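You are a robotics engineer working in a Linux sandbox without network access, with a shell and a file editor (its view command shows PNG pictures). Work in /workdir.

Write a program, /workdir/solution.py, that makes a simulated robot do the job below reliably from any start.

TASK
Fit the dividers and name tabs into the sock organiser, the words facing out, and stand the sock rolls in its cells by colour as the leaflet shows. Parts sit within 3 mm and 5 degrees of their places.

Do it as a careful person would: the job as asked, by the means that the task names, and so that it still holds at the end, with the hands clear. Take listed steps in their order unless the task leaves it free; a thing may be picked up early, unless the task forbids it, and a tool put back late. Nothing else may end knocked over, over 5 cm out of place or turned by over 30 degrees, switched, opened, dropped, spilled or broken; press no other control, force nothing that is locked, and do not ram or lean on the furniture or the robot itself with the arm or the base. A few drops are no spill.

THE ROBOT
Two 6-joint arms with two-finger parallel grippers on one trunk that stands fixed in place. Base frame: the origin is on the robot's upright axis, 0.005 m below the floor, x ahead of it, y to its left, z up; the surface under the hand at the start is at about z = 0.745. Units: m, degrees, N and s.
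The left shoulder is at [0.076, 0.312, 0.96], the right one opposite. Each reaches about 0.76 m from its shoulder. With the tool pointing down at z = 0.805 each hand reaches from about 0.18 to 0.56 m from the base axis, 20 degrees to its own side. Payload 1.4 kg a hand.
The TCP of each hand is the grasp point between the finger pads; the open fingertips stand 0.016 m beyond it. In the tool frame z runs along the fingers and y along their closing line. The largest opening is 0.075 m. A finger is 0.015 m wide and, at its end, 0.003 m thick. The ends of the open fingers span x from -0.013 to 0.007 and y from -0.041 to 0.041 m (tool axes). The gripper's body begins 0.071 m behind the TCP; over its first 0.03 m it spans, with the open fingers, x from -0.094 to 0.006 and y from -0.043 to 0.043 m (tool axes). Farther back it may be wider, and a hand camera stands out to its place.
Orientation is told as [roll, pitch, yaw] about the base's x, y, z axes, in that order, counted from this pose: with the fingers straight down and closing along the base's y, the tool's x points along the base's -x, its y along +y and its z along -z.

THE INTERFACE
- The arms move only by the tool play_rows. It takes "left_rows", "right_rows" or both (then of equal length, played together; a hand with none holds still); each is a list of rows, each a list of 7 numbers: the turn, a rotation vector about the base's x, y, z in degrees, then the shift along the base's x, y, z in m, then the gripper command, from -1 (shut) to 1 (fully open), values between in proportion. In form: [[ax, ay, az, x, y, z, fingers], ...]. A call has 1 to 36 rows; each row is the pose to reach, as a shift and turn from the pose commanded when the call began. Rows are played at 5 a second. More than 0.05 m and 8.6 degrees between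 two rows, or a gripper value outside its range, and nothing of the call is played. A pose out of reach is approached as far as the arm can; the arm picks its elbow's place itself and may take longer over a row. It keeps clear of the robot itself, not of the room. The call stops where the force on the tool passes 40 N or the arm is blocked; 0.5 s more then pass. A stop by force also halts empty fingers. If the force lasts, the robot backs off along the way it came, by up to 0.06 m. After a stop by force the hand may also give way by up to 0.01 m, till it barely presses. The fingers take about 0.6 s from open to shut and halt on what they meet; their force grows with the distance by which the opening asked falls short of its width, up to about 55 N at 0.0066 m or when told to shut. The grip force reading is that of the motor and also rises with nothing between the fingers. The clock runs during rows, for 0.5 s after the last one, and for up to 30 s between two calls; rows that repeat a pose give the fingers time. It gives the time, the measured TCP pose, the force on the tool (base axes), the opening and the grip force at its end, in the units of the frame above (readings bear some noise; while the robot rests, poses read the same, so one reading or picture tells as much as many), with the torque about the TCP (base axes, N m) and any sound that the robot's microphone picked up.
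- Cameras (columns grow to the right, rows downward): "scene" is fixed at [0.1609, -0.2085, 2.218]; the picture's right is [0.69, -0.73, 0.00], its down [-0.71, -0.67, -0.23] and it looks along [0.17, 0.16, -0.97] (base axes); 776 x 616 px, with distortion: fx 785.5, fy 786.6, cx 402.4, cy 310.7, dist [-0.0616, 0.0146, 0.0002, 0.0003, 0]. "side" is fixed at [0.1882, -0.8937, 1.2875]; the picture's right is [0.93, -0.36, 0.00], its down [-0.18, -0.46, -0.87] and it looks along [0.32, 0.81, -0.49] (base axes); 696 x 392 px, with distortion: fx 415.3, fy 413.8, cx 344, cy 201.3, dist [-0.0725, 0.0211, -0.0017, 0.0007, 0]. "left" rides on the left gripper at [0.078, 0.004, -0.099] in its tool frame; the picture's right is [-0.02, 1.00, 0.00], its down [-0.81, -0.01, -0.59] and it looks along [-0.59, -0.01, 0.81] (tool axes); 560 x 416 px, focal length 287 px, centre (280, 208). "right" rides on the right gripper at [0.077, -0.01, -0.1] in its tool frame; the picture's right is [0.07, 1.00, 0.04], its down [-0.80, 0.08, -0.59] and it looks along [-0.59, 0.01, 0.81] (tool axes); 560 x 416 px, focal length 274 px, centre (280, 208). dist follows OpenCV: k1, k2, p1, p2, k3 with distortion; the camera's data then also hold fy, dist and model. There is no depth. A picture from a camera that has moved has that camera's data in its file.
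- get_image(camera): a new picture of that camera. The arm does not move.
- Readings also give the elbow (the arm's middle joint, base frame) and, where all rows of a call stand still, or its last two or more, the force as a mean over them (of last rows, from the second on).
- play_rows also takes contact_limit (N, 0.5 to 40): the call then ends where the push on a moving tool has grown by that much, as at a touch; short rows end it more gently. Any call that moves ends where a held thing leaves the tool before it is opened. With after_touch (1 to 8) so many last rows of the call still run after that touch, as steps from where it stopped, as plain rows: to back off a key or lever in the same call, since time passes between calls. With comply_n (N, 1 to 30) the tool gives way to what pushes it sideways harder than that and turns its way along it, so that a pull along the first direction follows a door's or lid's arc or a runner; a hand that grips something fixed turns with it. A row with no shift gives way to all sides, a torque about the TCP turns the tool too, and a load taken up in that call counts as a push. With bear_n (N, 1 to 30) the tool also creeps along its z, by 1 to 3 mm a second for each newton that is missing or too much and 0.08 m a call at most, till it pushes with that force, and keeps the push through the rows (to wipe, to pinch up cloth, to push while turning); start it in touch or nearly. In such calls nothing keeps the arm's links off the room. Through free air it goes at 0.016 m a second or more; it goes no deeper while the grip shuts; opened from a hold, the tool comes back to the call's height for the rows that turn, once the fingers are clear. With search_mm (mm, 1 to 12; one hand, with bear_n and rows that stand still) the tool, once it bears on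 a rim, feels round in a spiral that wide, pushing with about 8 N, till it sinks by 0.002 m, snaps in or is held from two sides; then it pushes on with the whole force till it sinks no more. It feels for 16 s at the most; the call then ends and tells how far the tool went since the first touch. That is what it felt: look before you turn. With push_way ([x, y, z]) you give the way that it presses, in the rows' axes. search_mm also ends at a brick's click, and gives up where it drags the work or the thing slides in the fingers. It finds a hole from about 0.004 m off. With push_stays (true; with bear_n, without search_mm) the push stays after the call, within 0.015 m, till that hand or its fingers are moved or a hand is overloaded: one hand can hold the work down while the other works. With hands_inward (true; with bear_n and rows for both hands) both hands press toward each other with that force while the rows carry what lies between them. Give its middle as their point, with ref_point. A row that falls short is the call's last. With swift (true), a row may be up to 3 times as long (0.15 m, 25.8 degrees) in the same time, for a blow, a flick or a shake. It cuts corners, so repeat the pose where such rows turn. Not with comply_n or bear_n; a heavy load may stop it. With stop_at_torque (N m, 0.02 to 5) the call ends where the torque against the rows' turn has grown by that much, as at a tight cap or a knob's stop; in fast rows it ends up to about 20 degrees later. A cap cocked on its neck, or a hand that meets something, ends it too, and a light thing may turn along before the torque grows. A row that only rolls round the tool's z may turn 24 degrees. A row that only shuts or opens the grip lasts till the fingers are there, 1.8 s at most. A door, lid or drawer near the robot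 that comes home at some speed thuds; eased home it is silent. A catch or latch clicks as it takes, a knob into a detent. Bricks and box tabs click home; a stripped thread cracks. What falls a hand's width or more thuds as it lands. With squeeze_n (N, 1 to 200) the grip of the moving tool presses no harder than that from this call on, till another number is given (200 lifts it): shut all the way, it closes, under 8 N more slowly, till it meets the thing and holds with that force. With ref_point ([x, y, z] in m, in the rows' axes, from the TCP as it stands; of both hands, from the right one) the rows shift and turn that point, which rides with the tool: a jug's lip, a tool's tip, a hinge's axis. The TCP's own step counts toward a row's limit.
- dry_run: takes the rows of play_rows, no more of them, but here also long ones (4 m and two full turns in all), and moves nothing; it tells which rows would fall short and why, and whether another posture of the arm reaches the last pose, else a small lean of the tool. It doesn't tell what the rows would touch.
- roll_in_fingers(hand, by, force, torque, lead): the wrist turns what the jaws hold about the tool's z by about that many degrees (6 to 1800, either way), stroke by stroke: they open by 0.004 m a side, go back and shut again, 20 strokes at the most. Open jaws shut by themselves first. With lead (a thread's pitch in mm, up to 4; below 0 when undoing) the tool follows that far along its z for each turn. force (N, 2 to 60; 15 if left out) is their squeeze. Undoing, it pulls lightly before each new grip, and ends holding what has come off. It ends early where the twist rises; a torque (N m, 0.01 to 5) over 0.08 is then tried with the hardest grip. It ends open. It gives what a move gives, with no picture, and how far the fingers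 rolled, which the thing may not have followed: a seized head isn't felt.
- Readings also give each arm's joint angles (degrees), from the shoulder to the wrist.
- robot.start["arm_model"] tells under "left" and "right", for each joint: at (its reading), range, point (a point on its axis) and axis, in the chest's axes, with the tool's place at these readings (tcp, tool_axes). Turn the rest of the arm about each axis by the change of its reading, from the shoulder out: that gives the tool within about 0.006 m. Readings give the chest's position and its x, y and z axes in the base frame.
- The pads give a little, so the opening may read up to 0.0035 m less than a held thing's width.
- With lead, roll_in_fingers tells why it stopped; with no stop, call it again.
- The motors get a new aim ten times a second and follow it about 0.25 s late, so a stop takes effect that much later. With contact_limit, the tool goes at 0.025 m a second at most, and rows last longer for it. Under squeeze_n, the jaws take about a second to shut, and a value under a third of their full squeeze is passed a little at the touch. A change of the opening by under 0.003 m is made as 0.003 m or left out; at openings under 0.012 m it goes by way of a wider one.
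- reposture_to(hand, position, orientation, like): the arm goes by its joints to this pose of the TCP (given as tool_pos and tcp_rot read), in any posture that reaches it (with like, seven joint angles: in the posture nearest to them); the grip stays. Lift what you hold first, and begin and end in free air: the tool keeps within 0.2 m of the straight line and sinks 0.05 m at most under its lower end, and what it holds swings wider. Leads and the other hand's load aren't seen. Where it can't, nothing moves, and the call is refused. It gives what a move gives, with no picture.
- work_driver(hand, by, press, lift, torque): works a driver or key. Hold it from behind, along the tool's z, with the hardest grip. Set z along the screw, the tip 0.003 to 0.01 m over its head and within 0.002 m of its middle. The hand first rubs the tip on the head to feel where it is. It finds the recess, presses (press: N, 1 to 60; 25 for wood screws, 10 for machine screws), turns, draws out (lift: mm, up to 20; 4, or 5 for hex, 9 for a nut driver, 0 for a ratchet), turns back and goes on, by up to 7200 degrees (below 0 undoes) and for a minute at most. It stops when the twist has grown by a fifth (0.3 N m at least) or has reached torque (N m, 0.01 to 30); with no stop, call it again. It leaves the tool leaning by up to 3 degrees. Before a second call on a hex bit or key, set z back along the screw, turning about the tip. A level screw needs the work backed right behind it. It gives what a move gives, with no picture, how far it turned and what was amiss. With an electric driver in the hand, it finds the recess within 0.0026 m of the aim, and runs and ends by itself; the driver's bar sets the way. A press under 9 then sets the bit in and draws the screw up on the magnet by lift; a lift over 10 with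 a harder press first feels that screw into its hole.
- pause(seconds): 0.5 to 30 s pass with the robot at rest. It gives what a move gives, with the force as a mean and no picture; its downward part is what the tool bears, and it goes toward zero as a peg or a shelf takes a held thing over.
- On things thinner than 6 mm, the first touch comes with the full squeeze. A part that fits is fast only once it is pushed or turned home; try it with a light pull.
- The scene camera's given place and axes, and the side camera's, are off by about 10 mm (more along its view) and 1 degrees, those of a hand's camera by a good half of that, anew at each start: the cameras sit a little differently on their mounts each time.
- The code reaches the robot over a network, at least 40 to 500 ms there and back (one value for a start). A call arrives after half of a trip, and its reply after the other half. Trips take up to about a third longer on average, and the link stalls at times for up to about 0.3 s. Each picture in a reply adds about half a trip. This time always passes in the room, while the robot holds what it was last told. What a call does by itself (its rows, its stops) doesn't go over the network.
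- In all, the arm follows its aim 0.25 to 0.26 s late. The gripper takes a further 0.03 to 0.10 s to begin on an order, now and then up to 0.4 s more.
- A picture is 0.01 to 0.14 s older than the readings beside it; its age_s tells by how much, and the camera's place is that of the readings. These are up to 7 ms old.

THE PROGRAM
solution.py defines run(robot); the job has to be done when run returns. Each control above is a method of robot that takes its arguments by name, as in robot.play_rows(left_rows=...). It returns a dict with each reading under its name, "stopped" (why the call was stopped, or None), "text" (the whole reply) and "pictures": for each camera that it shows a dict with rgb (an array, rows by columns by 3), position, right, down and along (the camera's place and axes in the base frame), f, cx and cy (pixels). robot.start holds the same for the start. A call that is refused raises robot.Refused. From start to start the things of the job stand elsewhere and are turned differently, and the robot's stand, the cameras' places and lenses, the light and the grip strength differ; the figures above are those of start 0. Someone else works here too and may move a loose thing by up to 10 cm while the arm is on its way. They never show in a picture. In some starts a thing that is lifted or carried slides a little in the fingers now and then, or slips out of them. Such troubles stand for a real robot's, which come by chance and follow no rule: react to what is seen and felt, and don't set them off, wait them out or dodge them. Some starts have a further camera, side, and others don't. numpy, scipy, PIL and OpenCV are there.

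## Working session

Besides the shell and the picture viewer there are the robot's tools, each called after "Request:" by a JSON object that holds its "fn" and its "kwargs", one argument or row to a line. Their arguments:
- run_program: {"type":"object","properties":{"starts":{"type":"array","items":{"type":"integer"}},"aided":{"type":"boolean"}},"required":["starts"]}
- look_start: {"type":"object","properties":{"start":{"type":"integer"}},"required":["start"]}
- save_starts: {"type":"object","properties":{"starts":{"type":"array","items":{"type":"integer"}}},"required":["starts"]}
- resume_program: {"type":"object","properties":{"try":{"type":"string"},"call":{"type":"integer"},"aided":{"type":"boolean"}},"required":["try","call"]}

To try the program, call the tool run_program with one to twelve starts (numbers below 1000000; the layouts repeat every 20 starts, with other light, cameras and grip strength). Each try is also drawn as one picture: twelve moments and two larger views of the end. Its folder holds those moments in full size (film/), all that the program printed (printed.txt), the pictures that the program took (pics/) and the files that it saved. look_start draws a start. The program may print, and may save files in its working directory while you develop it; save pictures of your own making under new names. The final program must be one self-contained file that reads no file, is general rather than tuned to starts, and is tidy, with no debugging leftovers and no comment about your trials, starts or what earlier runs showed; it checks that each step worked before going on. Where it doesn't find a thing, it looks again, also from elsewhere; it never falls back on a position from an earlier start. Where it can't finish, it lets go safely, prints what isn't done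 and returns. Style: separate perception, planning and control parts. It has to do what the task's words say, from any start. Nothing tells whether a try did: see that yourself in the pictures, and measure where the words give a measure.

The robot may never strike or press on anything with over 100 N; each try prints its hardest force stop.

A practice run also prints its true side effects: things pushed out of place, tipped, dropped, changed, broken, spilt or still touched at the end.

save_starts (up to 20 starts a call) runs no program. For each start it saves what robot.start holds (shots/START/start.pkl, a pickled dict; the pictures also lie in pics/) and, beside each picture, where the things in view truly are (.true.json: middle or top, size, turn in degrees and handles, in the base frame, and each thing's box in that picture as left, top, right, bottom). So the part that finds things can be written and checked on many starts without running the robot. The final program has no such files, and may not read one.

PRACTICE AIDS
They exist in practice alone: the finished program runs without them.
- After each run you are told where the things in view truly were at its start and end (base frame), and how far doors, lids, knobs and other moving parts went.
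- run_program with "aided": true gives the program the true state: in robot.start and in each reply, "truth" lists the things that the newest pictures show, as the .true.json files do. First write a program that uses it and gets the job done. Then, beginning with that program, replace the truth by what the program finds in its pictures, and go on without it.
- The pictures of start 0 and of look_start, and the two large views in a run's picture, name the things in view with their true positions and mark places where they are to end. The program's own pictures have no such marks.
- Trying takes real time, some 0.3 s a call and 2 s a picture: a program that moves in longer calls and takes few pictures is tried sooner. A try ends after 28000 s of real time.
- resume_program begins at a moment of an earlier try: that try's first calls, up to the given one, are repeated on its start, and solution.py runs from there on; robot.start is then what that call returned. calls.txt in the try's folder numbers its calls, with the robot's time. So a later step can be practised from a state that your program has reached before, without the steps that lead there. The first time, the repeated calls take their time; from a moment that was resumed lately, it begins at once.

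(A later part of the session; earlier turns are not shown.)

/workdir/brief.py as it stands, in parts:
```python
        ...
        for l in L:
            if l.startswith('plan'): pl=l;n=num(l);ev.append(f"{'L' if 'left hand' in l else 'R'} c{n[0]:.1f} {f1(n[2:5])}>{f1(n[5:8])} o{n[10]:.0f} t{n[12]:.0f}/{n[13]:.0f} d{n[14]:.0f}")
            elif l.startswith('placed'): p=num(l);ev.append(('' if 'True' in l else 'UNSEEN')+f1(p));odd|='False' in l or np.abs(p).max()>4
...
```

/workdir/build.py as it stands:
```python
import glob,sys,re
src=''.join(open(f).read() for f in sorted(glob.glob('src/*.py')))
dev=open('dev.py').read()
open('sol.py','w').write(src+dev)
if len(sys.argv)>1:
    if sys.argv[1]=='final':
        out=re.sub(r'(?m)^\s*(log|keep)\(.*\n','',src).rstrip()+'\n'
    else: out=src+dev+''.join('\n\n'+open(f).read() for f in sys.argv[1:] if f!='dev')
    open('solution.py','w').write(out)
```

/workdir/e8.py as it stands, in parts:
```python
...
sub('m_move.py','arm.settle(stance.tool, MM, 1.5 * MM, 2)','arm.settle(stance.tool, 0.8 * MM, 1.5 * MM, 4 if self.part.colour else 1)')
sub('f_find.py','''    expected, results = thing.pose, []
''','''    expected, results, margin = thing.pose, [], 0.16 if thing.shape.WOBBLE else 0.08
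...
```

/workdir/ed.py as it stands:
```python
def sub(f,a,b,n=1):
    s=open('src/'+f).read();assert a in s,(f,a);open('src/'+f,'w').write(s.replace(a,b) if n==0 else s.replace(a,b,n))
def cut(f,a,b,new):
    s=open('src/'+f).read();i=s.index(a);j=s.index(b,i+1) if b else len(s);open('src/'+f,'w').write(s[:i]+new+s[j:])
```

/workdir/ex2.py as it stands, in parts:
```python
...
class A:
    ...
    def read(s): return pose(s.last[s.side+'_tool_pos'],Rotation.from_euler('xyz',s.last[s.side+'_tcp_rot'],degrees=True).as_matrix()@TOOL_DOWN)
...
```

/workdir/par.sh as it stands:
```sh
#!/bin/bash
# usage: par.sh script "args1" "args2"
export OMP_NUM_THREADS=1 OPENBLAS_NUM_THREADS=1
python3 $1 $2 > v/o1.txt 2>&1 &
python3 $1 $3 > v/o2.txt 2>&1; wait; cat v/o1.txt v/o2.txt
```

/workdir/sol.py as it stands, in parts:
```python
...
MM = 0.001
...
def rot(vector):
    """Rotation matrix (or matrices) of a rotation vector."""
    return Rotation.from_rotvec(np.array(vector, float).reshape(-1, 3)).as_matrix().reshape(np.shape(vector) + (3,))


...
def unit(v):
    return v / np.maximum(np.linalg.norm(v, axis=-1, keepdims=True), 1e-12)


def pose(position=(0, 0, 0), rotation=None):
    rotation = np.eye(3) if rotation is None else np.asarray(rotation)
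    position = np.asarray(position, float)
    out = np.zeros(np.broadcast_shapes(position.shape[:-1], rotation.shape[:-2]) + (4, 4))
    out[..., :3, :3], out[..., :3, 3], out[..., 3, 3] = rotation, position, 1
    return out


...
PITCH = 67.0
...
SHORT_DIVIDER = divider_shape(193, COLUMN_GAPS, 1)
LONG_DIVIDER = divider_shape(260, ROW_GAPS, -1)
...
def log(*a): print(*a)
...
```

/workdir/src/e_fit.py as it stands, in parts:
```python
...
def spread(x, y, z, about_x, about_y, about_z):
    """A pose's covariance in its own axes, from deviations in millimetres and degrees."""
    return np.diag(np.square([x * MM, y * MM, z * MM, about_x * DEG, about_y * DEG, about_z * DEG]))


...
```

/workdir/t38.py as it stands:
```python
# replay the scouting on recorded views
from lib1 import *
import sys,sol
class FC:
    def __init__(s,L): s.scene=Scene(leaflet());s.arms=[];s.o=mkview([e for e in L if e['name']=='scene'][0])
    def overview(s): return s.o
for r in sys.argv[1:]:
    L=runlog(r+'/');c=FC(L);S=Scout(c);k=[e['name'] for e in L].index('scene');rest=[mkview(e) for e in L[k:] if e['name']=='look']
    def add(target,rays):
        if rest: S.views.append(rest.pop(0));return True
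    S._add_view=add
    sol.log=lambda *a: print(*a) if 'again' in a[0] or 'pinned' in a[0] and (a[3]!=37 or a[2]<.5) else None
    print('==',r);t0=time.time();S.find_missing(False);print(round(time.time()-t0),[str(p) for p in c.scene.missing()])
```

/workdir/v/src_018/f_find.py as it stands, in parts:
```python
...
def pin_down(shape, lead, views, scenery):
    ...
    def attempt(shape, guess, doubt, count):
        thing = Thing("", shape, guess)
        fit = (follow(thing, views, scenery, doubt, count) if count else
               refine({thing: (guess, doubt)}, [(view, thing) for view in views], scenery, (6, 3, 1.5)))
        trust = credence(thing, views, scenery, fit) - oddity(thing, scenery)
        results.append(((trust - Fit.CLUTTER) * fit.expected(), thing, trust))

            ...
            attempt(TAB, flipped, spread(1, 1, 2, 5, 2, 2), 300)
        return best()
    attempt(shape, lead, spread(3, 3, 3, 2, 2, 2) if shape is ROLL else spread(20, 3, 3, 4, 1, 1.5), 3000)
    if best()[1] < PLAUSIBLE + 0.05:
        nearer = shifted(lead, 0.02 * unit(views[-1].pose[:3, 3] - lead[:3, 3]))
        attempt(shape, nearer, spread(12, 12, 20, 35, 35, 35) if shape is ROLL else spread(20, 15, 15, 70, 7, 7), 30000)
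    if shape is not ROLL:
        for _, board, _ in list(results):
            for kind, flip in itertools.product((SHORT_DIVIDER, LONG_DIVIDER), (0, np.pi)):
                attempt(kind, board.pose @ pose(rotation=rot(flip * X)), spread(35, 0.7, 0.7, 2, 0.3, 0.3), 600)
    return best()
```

```bash
cd /workdir && cat > e9.py <<'E'
from ed import *
sub('f_find.py','''            for kind, flip in itertools.product((SHORT_DIVIDER, LONG_DIVIDER), (0, np.pi)):
                attempt(kind, board.pose @ pose(rotation=rot(flip * X)), spread(35, 0.7, 0.7, 2, 0.3, 0.3), 600)
''','''            for kind, flip, shift in itertools.product((SHORT_DIVIDER, LONG_DIVIDER), (0, np.pi), (-1, 0, 1)):
                by_notch = shift * PITCH * MM * (1 if kind is shape else 0.5)
                attempt(kind, board.pose @ pose(by_notch * X, rot(flip * X)), spread(12, 0.7, 0.7, 2, 0.3, 0.3), 200)
''')
E
python3 e9.py && python3 build.py && ./par.sh t38.py "016_start1 016_start0 018_start106" "016_start2 016_start3 017_start17" | grep -v "pinned . -\| 24 \["
```

```text
== 016_start1
   pinned 3 0.49 131 [   0.4 -332.7   22.1] [ 0. -0.  0.]
   pinned 3 0.58 98 [  18.7 -186.9   22.6] [ 0.  0. -1.]
   pinned 3 0.63 98 [  -0.1 -248.9   22.7] [0. 0. 0.]
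   pinned 3 0.59 131 [   0.5 -291.    22.4] [ 0.  0. -0.]
   pinned 3 0.12 98 [  27.9 -338.6   30. ] [-12.  -3.  -1.]
   pinned 3 0.25 131 [  52.4 -182.2   22.5] [14.  1. -1.]
   pinned 3 0.66 98 [   0.  -164.6   22.6] [1. 0. 0.]
   again 0.66 98 [   0.  -164.6   22.6] [1. 0. 0.]
   again 0.59 131 [   0.5 -291.    22.4] [ 0.  0. -0.]
   again 0.63 98 [  -0.1 -248.9   22.7] [0. 0. 0.]
   again 0.63 98 [  18.7 -186.9   22.6] [ 0.  0. -1.]
   again 0.56 131 [   0.1 -332.7   22.1] [ 0. -0.  0.]
67 []
== 016_start0
   pinned 3 0.34 37 [ 18.7 361.9  31.8] [ 0. -1.  0.]
   pinned 3 0.05 37 [-22.5 463.6  30.6] [-1. -0.  0.]
   pinned 3 0.18 37 [-153.5  116.4   34.7] [-1.  1. -0.]
   pinned 3 0.65 131 [  -4.5 -307.    21.6] [1. 0. 1.]
   pinned 3 0.63 98 [  -0.3 -248.9   22.2] [ 0. -0. -0.]
   pinned 3 0.67 98 [  -0.1 -206.8   22.2] [ 0. -0.  0.]
   pinned 3 0.73 98 [   2.5 -181.7   22.3] [ 0. -0. -2.]
   pinned 4 0.67 131 [  -0.  -332.9   21.9] [ 0.  0. -0.]
   again 0.67 131 [  -0.  -332.9   21.9] [ 0.  0. -0.]
   again 0.73 98 [   2.5 -181.7   22.3] [ 0. -0. -2.]
   again 0.67 98 [  -0.1 -206.8   22.2] [ 0. -0.  0.]
   again 0.63 98 [  -0.4 -248.9   22.2] [ 0. -0. -0.]
   again 0.73 131 [  -4.4 -307.    21.5] [1. 0. 1.]
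53 ['blue sock roll']
== 018_start106
   pinned 3 0.64 98 [  -0.7 -206.9   22.5] [1. 0. 0.]
   pinned 4 0.6 98 [   0.1 -164.7   22.4] [ 0. -0. -0.]
   pinned 3 0.53 131 [  -0.9 -292.1   22.6] [-3.  0. -0.]
   pinned 3 0.61 98 [  -0.4 -249.    22.7] [ 0.  0. -0.]
   pinned 5 0.16 98 [100.7 -75.5  45. ] [76.  0.  3.]
   pinned 5 0.14 98 [ 34.5 -27.2  71.3] [12.  0.  3.]
   pinned 5 0.18 98 [  71.9 -113.9   66. ] [42.  3.  1.]
   again 0.61 98 [  -0.4 -249.    22.8] [ 0.  0. -0.]
   again 0.59 131 [  -0.8 -292.1   22.6] [-3.  0. -0.]
   again 0.6 98 [   0.1 -164.7   22.4] [ 0. -0. -0.]
   again 0.64 98 [  -0.7 -206.9   22.5] [1. 0. 0.]
80 ['long divider']
== 016_start2
   pinned 3 0.72 98 [  -9.4 -248.8   22.2] [0. 0. 1.]
   pinned 3 0.79 98 [  -1.1 -144.3   22.3] [ 0. -0.  7.]
   pinned 3 0.77 98 [  -0.1 -206.9   22.1] [ 0. -0.  0.]
   pinned 3 0.75 131 [  -0.3 -290.8   22.2] [-0.  0. -0.]
   pinned 3 0.72 131 [  -3.3 -313.9   21.8] [0. 0. 1.]
   again 0.71 131 [  -3.3 -313.9   21.8] [0. 0. 1.]
   again 0.75 131 [  -0.3 -290.8   22.2] [-0.  0. -0.]
   again 0.77 98 [  -0.1 -206.9   22.1] [ 0. -0.  0.]
   again 0.79 98 [  -1.1 -144.3   22.3] [ 0. -0.  7.]
   again 0.72 98 [  -9.4 -248.8   22.2] [0. 0. 1.]
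45 []
== 016_start3
   pinned 3 0.65 131 [  -0.  -332.9   22.1] [ 0. -0. -0.]
   pinned 4 0.63 98 [  -6.1 -230.7   22.3] [ 0. -0. -3.]
   pinned 4 0.69 98 [  -3.7 -183.    22.1] [ 0.  0. -1.]
   pinned 3 0.66 131 [  -0.2 -290.8   21.9] [ 1. -0. -0.]
   pinned 4 0.69 98 [  -0.1 -206.8   22.1] [ 0.  0. -0.]
   again 0.69 98 [  -0.1 -206.8   22.1] [ 0.  0. -0.]
   again 0.66 131 [  -0.2 -290.8   21.9] [ 1. -0. -0.]
   again 0.75 98 [  -3.7 -183.    22.1] [ 0.  0. -1.]
   again 0.63 98 [  -6.1 -230.7   22.3] [ 0. -0. -3.]
   again 0.65 131 [  -0.  -332.9   22.1] [ 0. -0. -0.]
59 []
== 017_start17
   pinned 3 0.78 98 [  -0.  -249.2   22.1] [-1. -0.  0.]
   pinned 3 0.71 131 [  -0.1 -291.    22.1] [-0.  0.  0.]
   pinned 3 0.73 98 [  -6.5 -180.7   22. ] [ 0. -0. -0.]
   pinned 2 0.76 131 [   0.4 -325.1   21.8] [23. -0.  1.]
   pinned 3 0.71 98 [  -1.1 -206.9   21.8] [ 0.  0. -0.]
   again 0.71 98 [  -1.1 -206.9   21.8] [ 0.  0. -0.]
   again 0.83 131 [   0.4 -324.7   21.9] [24. -0.  0.]
   again 0.73 98 [  -6.5 -180.7   22. ] [ 0. -0. -0.]
   again 0.71 131 [  -0.1 -291.    22.1] [-0.  0.  0.]
   again 0.78 98 [  -0.  -249.2   22.1] [-1. -0.  0.]
41 ['long divider']
```

```bash
cd /workdir && python3 brief.py '018_start10[456]' '017_start17' | cut -c1-300; grep -B2 "^inspect short" runs/018_start106/printed.txt runs/018_start103/printed.txt | cut -c30-200 | grep -v look | head -24
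```

```text
##### 017_start17
  sho0.6 sho0.7 sho0.7 lon0.4 lon1.3
  yellow name tab t501 #78 R c1.3 [-0.0 -390 17]>[-136 67 44] o35 t20/20 d0; [-2.1 0.2 0.2 -0.8 -0.9 -1.2]
  orange name tab t553 #82 R c1.5 [79 -419 17]>[-136 0.0 44] o56 t9/0 d3; [-0.3 0.2 0.3 -0.5 0.1 0.1]
  green name tab t597 #89 R c11.0 [-50 -367 7.0]>[-110 -325 7.0] o56 t29/29 d0; [-0.3 -0.1 0.8 0.5 -0.0 -0.1]
  green name tab t665 #96 R c7.0 [-110 -324 7.0]>[0.0 -390 17] o56 t34/55 d6; [-0.7 -1.3 1.0 -0.0 0.0 0.5]
  green name tab t715 #101 R c1.9 [-1.0 -389 18]>[-136 -67 44] o35 t0/0 d0; [-0.4 0.2 0.1 -0.5 0.1 -1.1]
  blu1.5 blu0.4 yel2.5 yel0.6 yel4.1 yel2.6 red1.2 red1.1 whi2.1 whi1.8 whi0.7
  teal sock roll t1333 #186 L c1.9 [112 246 31]>[100 -67 39] o70 t28/30 d3; !! organiser moved [ 0.04 0.9 -0. 0. -0. -0.12]; [-0.5 1.8 -0.7 -0.1 0.5 0.2]
  tea1.6
  pink sock roll t1444 #200 L c1.5 [-113 181 31]>[-34 -66 39] o70 t1/0 d3; !! organiser moved [-0.04 -0.85 -0. 0. 0. 0.17]; [0.8 -1.0 0.0 -0.1 1.1 -0.0]
  pink sock roll t1494 #207 L c1.6 [-130 325 30]>[-100 -67 39] o70 t1/0 d3; Setback: the pink sock roll has shifted.
  pink sock roll t1502 #208 L c2.5 [-130 292 31]>[-100 -67 39] o70 t44/44 d3; Setback: the pink sock roll is no longer where it was.
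  pin0.3
  inspect [('teal', 0.68, 0.72)]
  ['Done: the di', 'cpu 225.5018']
##### 018_start104
  []
##### 018_start105
  sho0.4 sho0.6
  short divider in t323 #53 R c0.6 [-0.0 -165 22]>[-67 0.0 30] o25 t19/20 d0; slid[-2.4 -5.4 0.8]; !! held up [0.1 8.9] 34.28; [0.4 0.4 0.3 0.1 0.1 0.1]
  lon0.6 lon0.7
  yellow name tab t475 #78 R c7.0 [-4.0 -447 1.0]>[-85 -390 17] o56 t40/50 d6; slid[3.5 -0.3 -15]; slid[-4.9 0.5 12]; [0.8 0.1 -0.1 0.1 0.1 0.0]; Setback: the yellow name tab can't be set down as it now sits in the fingers.
  yellow name tab t556 #86 R c9.2 [-111 -325 7.0]>[-85 -390 17] o56 t35/55 d9; [1.2 -1.1 0.3 -0.1 0.0 -0.1]
  yellow name tab t556 #90 R c1.3 [-84 -389 18]>[-136 67 44] o35 t20/20 d0; [0.5 -0.3 0.2 0.1 0.1 -0.6]
  orange name tab t636 #97 R c7.2 [77 -351 7.0]>[-136 0.0 44] o42 t30/59 d9; slid[-2.1 -2.4 7.4]; [-1.2 -0.3 0.4 0.0 0.0 0.4]
  green name tab t687 #104 R c6.8 [-146 -394 10]>[-110 -325 7.0] o56 t14/0 d0; [-0.5 0.1 0.2 -0.0 -0.3 -0.0]
  green name tab t744 #111 R c2.8 [-111 -325 7.0]>[-136 -67 44] o56 t35/55 d9; slid[-4.2 5.0 5.3]; [0.2 0.3 0.2 -0.1 0.1 -0.9]
  blu0.9 blu1.4 yel1.1 yel1.2 red2.2 red0.9 red2.2 red0.9 whi1.5
  white sock roll t1301 #181 L c3.0 [197 418 26]>[-100 0.0 39] o70 t55/55 d0; [-1.0 -0.6 7.6 5.8 -7.2 -1.3]
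  white sock roll t1354 #188 R c1.9 [-102 -1.0 47]>[-100 0.0 39] o70 t9/0 d0; !! held up [0.6 7.2] 7.22; !! held up [1.2 7.2] 7.15; !! held up [0.8 7.7] 7.68; slid[11 -4.1 -9.0]; [-0.4 0.2 -0.1 -0.0 0.0 0.0]
  tea1.8
  teal sock roll t1524 #208 R c2.0 [-107 160 31]>[100 -67 39] o70 t44/45 d0; slid[-1.5 -4.5 1.6]; [-1.7 -1.1 -0.2 0.1 0.0 0.1]
  tea1.6 pin0.6
  pink sock roll t1687 #227 L c3.0 [194 279 29]>[-100 -67 39] o70 t49/55 d0; Setback: the pink sock roll has shifted.
  pink sock roll t1694 #228 L c4.0 [182 277 28]>[-100 -67 39] o70 t46/50 d0; Setback: the pink sock roll has shifted.
  pink sock roll t1702 #229 L c5.6 [184 279 28]>[-100 -67 39] o70 t45/45 d0; Setback: the pink sock roll has shifted.
  pin2.3 pin1.5
  inspect [('teal', 0.61, 1.06)]
  tea0.7
  inspect []
  ['Done: the di', 'cpu 313.1651']
##### 018_start106
  look 0 left  #0 !! gone short divider [ -34. -292. 23.]
  sho0.6 sho0.3 sho1.3
  long divider in t421 #81 R c0.9 [-0.0 -291 22]>[0.0 34 30] o25 t29/29 d0; slid[-1.2 -1.8 4.1]; [0.0 0.5 0.1 -0.3 -0.0 0.1]
  lon1.3
  yellow name tab t503 #96 R c11.6 [33 -418 12]>[-110 -325 7.0] o56 t27/15 d0; slid[5.8 -9.1 -3.4]; [-1.0 0.1 -7.3 3.4 0.1 0.2]
  yellow name tab t558 #104 R c7.0 [-111 -332 7.0]>[0.0 -390 17] o56 t36/50 d6; [0.1 0.5 0.5 0.1 0.0 0.2]
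  yellow name tab t604 #109 R c1.2 [1.0 -390 18]>[-136 67 44] o35 t10/9 d0; [-2.1 0.1 0.3 -0.1 0.1 -1.4]
  yellow name tab t648 #116 L c1.1 [-135 69 44]>[-136 67 44] o35 t9/9 d0; [1.4 0.1 0.3 -0.0 0.0 0.0]
  orange name tab t729 #124 R c1.2 [85 -390 18]>[-136 0.0 44] o35 t1/0 d0; slid[-0.4 1.9 -4.6]; [-1.2 -0.2 0.3 -0.1 0.1 -0.7]
  green name tab t743 #131 R c6.7 [-124 -409 8.0]>[85 -390 17] o50 t38/39 d6; slid[-0.4 2.0 4.2]; [-1.2 0.8 0.4 -0.0 0.1 -0.2]
  green name tab t803 #139 R c1.2 [86 -389 18]>[-136 -67 44] o35 t0/0 d0; [0.6 0.1 1.7 -1.2 -4.2 -1.1]
  green name tab t855 #146 R c1.2 [-135 -68 45]>[-136 -67 44] o35 t4/0 d0; !! gone orange name tab [-136. 1. 44.]; Setback: something near the green name tab is no longer where it was.
  green name tab t918 #151 L c1.2 [-135 -67 45]>[-136 -67 44] o35 t14/9 d0; slid[0.1 -1.6 -5.7]; [0.3 -0.4 0.3 -0.0 0.1 -0.4]
  blue sock roll t955 #158 L c2.0 [58 254 31]>[100 67 39] o70 t34/34 d0; slid[-1.5 -4.2 2.6]; [-0.4 1.0 0.2 0.1 0.1 0.1]
  blue sock roll t1010 #165 L c1.7 [-107 320 32]>[34 67 39] o70 t0/0 d0; !! held up [ 0.3 14.9] 14.91; Setback: the fingers met something on their way down to the blue sock roll.
  blu2.9 blu1.4 yel1.1 yel1.2 red2.0 red1.2 whi0.8 whi1.0 tea1.9 tea1.5 pin0.9
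  pink sock roll t1557 #246 L c2.0 [105 170 31]>[-100 -67 39] o70 t1/0 d0; [0.6 -0.3 -0.1 0.1 -0.1 0.1]; Not done: the short divider in the far grooves.
  inspect [('short', 0.61, 5.36), ('teal', 0.43, 0.56)]
  ['cpu 345.2355']
-      track 0 32 0.43 [  0.42 124.83   0.45  45.28] [ 4.99 -1.44  0.09  0.03 -0.11 -0.37]
-      track 1 65 0.61 [  0.75 171.79   0.21  17.33] [ 12.48  -4.74   8.34 -12.25  -9.85  -1.43]
:inspect short divider 2 0.61 5.36 [79.5 -5.2 38.7]

-      track 0 175 0.77 [  0.83 210.52   0.84  46.45   0.59  62.48] [-0.34 -0.93  0.04 -0.08 -0.16 -0.17]
-      track 1 164 0.81 [  0.82 210.7    0.88  47.69   0.72  78.55] [ 0.56 -0.94  0.05 -0.11 -2.53 -0.15]
:inspect short divider 3 0.77 0.28 [-67.6   0.4  30.3]

-      track 0 84 0.61 [  0.57 110.93   0.76  17.43   0.65  65.75] [-0.52  1.36  0.04 -0.03  0.11  0.07]
-      track 1 80 0.64 [  0.63 145.69   0.47  10.91   0.7   59.35] [-5.06  1.53  0.47 -0.16 12.04  0.11]
:inspect short divider 3 0.61 0.43 [-0.3  1.2 30.2]

-      track 0 118 0.69 [  0.65 162.     0.8   77.76] [-0.57  0.52  0.16 -0.01  0.15  0.04]
-      track 1 134 0.76 [  0.79 217.25   0.68  74.36] [ 1.75  0.19  1.94 -0.7  -6.45  0.03]
:inspect short divider 2 0.76 1.34 [69.   0.6 32.2]

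-      track 0 200 0.81 [  0.83 142.45   0.79 132.26   0.77  79.77] [-0.04  0.27  0.24  0.05 -0.03  0.06]
-      track 1 178 0.83 [  0.78 130.4    0.92 152.12   0.76  74.66] [-2.72  0.3   0.5   0.08  6.97  0.04]
:inspect short divider 3 0.81 0.22 [-0.5  0.1 30.4]
-      track 0 226 0.83 [  0.87 180.24   0.85 126.63   0.72  83.27] [-1.06 -0.66  0.21  0.06  0.13 -0.  ]
-      track 1 221 0.89 [  0.92 192.83   0.83 117.96   0.88 110.12] [ 0.96 -0.75  0.43  0.13 -5.13 -0.01]
:inspect short divider 3 0.83 0.24 [-67.6   0.2  30.4]

-      track 0 114 0.73 [  0.72 142.06   0.72  77.92] [-0.53  0.08 -0.27  0.17  0.02 -0.27]
```

```bash
cd /workdir && cat t43.py; python3 t43.py 2>&1 | tail -5
```

```text
import sys,re,numpy as np,glob
np.set_printoptions(precision=1,suppress=True,linewidth=170)
num=lambda s:np.array(re.findall(r'-?\d+\.?\d*(?:e[-+]\d+)?|inf',s),float)
kind=sys.argv[1];rows=[]
for f in sorted(sum([glob.glob(f'runs/{r}/printed.txt') for r in sys.argv[2:]],[])):
    for b in open(f).read().split('\n== ')[1:]:
        if kind not in b.split('\n')[0] or 'placed' not in b or 'Setback' in b: continue
        b+='\n';b=b[:b.index('\n',b.index('placed'))];g=lambda k:num([l for l in b.split('\n') if l.strip().startswith(k)][-1])
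        pl=g('plan');print(f.split('/')[1][4:],'at',pl[5:7],'tilt',pl[-2],'open/drop',g('leave')[2:],'shut',g('shut')[2:],'settle',g('settle')[1:3],'placed',g('placed'))
Traceback (most recent call last):
  File "/workdir/t43.py", line 4, in <module>
    kind=sys.argv[1];rows=[]
         ~~~~~~~~^^^
IndexError: list index out of range
```

```bash
cd /workdir && cat > t46.py <<'E'
# roll placing errors in the tool's level axes
from lib1 import *
import re,glob,sys
num=lambda s:np.array(re.findall(r'-?\d+\.?\d*(?:e[-+]\d+)?|inf',s),float)
rows=[]
for f in sorted(sum([glob.glob(f'runs/{r}/log.pkl') for r in sys.argv[2:]],[])):
    L=pickle.load(open(f,'rb'))
    for b in open(f.replace('log.pkl','printed.txt')).read().split('\n== ')[1:]:
        if sys.argv[1] not in b.split('\n')[0] or 'placed' not in b or 'Setback' in b: continue
        b+='\n';b=b[:b.index('\n',b.index('placed'))];G=lambda k:[l for l in b.split('\n') if l.strip().startswith(k)];g=lambda k:num(G(k)[-1])
        side='left' if 'left hand' in G('plan')[-1] else 'right';n=int(num([l for l in G('look') if side in l][-1])[0]);T=L[n]['tool']
        y=T[:2,1];x=np.array([-y[1],y[0]]);p=g('placed');pl=g('plan');r=unit(pl[5:7]*MM-L[n]['first'][0][:2,3])
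        if abs(p[2])>3: continue
        rows.append([p[:2]@x,p[:2]@y,p[:2]@r,np.degrees(np.arcsin(T[2,0])),g('leave')[3],g('leave')[2],g('settle')[1],g('settle')[2],g('load')[0],g('load')[4],x@r])
        print(f.split('/')[1][9:],side[0],np.array(rows[-1]).round(1))
R=np.array(rows);print('ex ey er tilt drop open lagxy lagz loadx loadry x.r');print(R.mean(0),R.std(0));print(np.corrcoef(R.T)[:3])
E
python3 t46.py roll '017_*' '018_*' | tail -48
```

```text
Traceback (most recent call last):
  File "/workdir/t46.py", line 12, in <module>
    y=T[:2,1];x=np.array([-y[1],y[0]]);p=g('placed');pl=g('plan');r=unit(pl[5:7]*MM-L[n]['first'][0][:2,3])
                                                                                    ~~~~^^^^^^^^^
KeyError: 'first'
```

```bash
cd /workdir && python3 t46.py roll '018_*' | tail -48
```

```text
103 l [-0.7  0.8  0.6  1.3  0.  59.   0.3  0.8 -0.3  0.3  0.3]
103 l [ -1.9  -0.6   1.7 -32.2  -0.   59.    0.3   0.6  -0.7  -0.3  -1. ]
103 l [ -0.6   2.    1.1 -33.5  -0.   59.    0.4   1.1  -1.   -0.4  -1. ]
103 l [  1.1   0.2  -0.9 -44.7   0.   59.    0.5  -0.1   0.    1.2  -0.9]
103 l [ 0.2 -2.2 -2.  29.7 -0.  70.   0.7 -0.7  1.   0.3  0.4]
103 l [-0.5  0.4  0.2 29.4 -0.  70.   0.5  0.3  0.3 -0.2  0.4]
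103 l [-1.4  0.4  0.2  0.7  0.  56.   0.6  1.2 -0.6 -0.2  0.1]
103 l [-0.7  0.8  0.5 40.6  0.  64.   1.  -0.2  0.4  0.2  0.4]
103 r [ -2.4  -2.1   2.8 -43.8  -0.   59.    1.6   2.6  -1.   -0.1  -1. ]
103 l [ -0.1   0.5   0.2 -37.6   0.   59.    0.7   1.4   0.5   0.5  -0.9]
103 l [ -1.   -0.8   0.7 -27.6   0.   64.    0.7  -0.8  -3.2   1.3  -1. ]
103 l [-0.1  0.3  0.3 29.4  0.  70.   0.6  1.5  0.1 -0.2  0.2]
103 l [ 1.2  0.1  0.2 41.   0.  70.   0.4  0.1  0.6  0.5  0.1]
105 l [ -0.7   0.5   0.9 -39.2   0.   59.    0.4  -1.1  -0.4  -0.2  -0.9]
105 l [  1.3   0.4  -1.1 -41.4   0.   64.    0.7  -0.2   0.4  -0.7  -0.9]
105 l [ 1.  -0.5 -0.2 -0.6  0.  59.   0.3  1.   0.7  0.1  0.3]
105 l [-0.9  0.8  0.2 -1.7 -0.  70.   0.4 -0.  -0.2 -0.2 -0.8]
105 l [ -1.9  -0.9   1.4 -42.6   0.   56.    0.2   1.2  -0.6   0.9  -0.9]
105 r [  0.8  -0.1  -0.8 -44.6  -0.   59.    0.5   0.5  -0.2  -0.   -1. ]
105 l [ -0.2  -2.1  -0.3 -34.   -0.   59.    0.7   0.5  -0.5  -0.3  -1. ]
105 r [ -0.2   0.8   0.  -44.8   0.   59.    0.6  -0.    0.4  -0.3  -1. ]
105 l [  0.9  -1.2  -1.2 -19.7   0.   59.    0.5   0.7  -0.1   0.   -0.9]
105 r [ 0.2  0.4 -0.1 -7.3 -0.  70.   0.8 -0.3 -0.4 -0.2 -0.9]
105 l [  1.7  -0.   -1.7 -18.5   0.   70.    1.1   2.    0.1   0.4  -1. ]
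105 r [  2.    0.3  -2.  -44.4  -0.   70.    0.8   0.4   0.2  -0.3  -1. ]
105 l [ -1.5  -0.4   1.4 -33.2  -0.   64.    0.5  -0.2  -2.    0.2  -1. ]
105 l [ -0.2  -0.4   0.1 -33.7  -0.   59.    0.8   0.7  -1.   -0.   -1. ]
105 l [ -1.5  -1.7   2.1 -63.7  -0.   70.    0.6   0.5  -0.2   0.7  -0.3]
105 r [-0.2 -1.4 -1.3  1.1  3.  59.   0.2  0.6  0.2 -0.2 -0.3]
105 r [  0.5   0.5  -0.6 -44.6  -0.   59.    0.7   0.2  -0.5  -0.   -1. ]
106 l [  1.    0.3  -0.7 -32.    0.   64.    0.6   1.   -0.8   0.1  -0.9]
106 l [  2.6  -1.3  -2.8 -44.9   3.   59.    1.6  -1.3   0.3   0.2  -1. ]
106 l [  1.3  -0.1  -1.3 -44.5   0.   59.    1.2   0.1   0.1   0.1  -1. ]
106 l [  0.9  -0.6   0.4 -17.4  -0.   56.    0.4   1.1  -0.6   0.4  -0.2]
106 l [ 1.2  0.3 -1.2  1.5  3.  70.   0.2 -0.4 -0.2  0.4 -0.8]
106 l [  1.8   0.8  -1.6 -34.9   0.   59.    0.5   0.9  -0.   -0.2  -1. ]
106 l [ 0.7 -1.  -0.7  1.1  0.  70.   0.8 -0.5 -1.2  0.   0.3]
106 l [ -0.2  -0.7   0.1 -18.8   3.   59.    0.7  -0.5  -0.2   0.   -1. ]
106 l [ -1.    0.1   1.  -50.1   0.   59.    1.    0.7   0.3  -0.4  -1. ]
106 l [  1.9   0.1  -1.8 -38.9   0.   56.    1.2   0.5  -0.1  -0.3  -1. ]
106 l [  0.9   1.2  -0.9 -38.4  -0.   59.    0.4   0.7  -0.1   0.2  -1. ]
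106 l [-0.7  0.6  0.5 -0.4 -0.  70.   0.3  0.1 -0.6 -0.2  0.1]
106 l [ 0.4  0.6  0.7  1.2  0.  59.   0.3 -0.5 -1.1  0.2  0.2]
ex ey er tilt drop open lagxy lagz loadx loadry x.r
[  0.01  -0.13  -0.06 -20.44   0.26  62.2    0.66   0.41  -0.27   0.08  -0.59] [ 1.24  0.9   1.22 25.82  0.85  5.06  0.34  0.78  0.72  0.4   0.53]
[[ 1.    0.16 -0.89  0.01  0.21  0.09  0.05 -0.25  0.35 -0.04 -0.06]
 [ 0.16  1.   -0.03  0.07 -0.21  0.01 -0.26 -0.    0.06 -0.22 -0.03]
 [-0.89 -0.03  1.   -0.07 -0.31 -0.09 -0.09  0.31 -0.41  0.11  0.04]]
```

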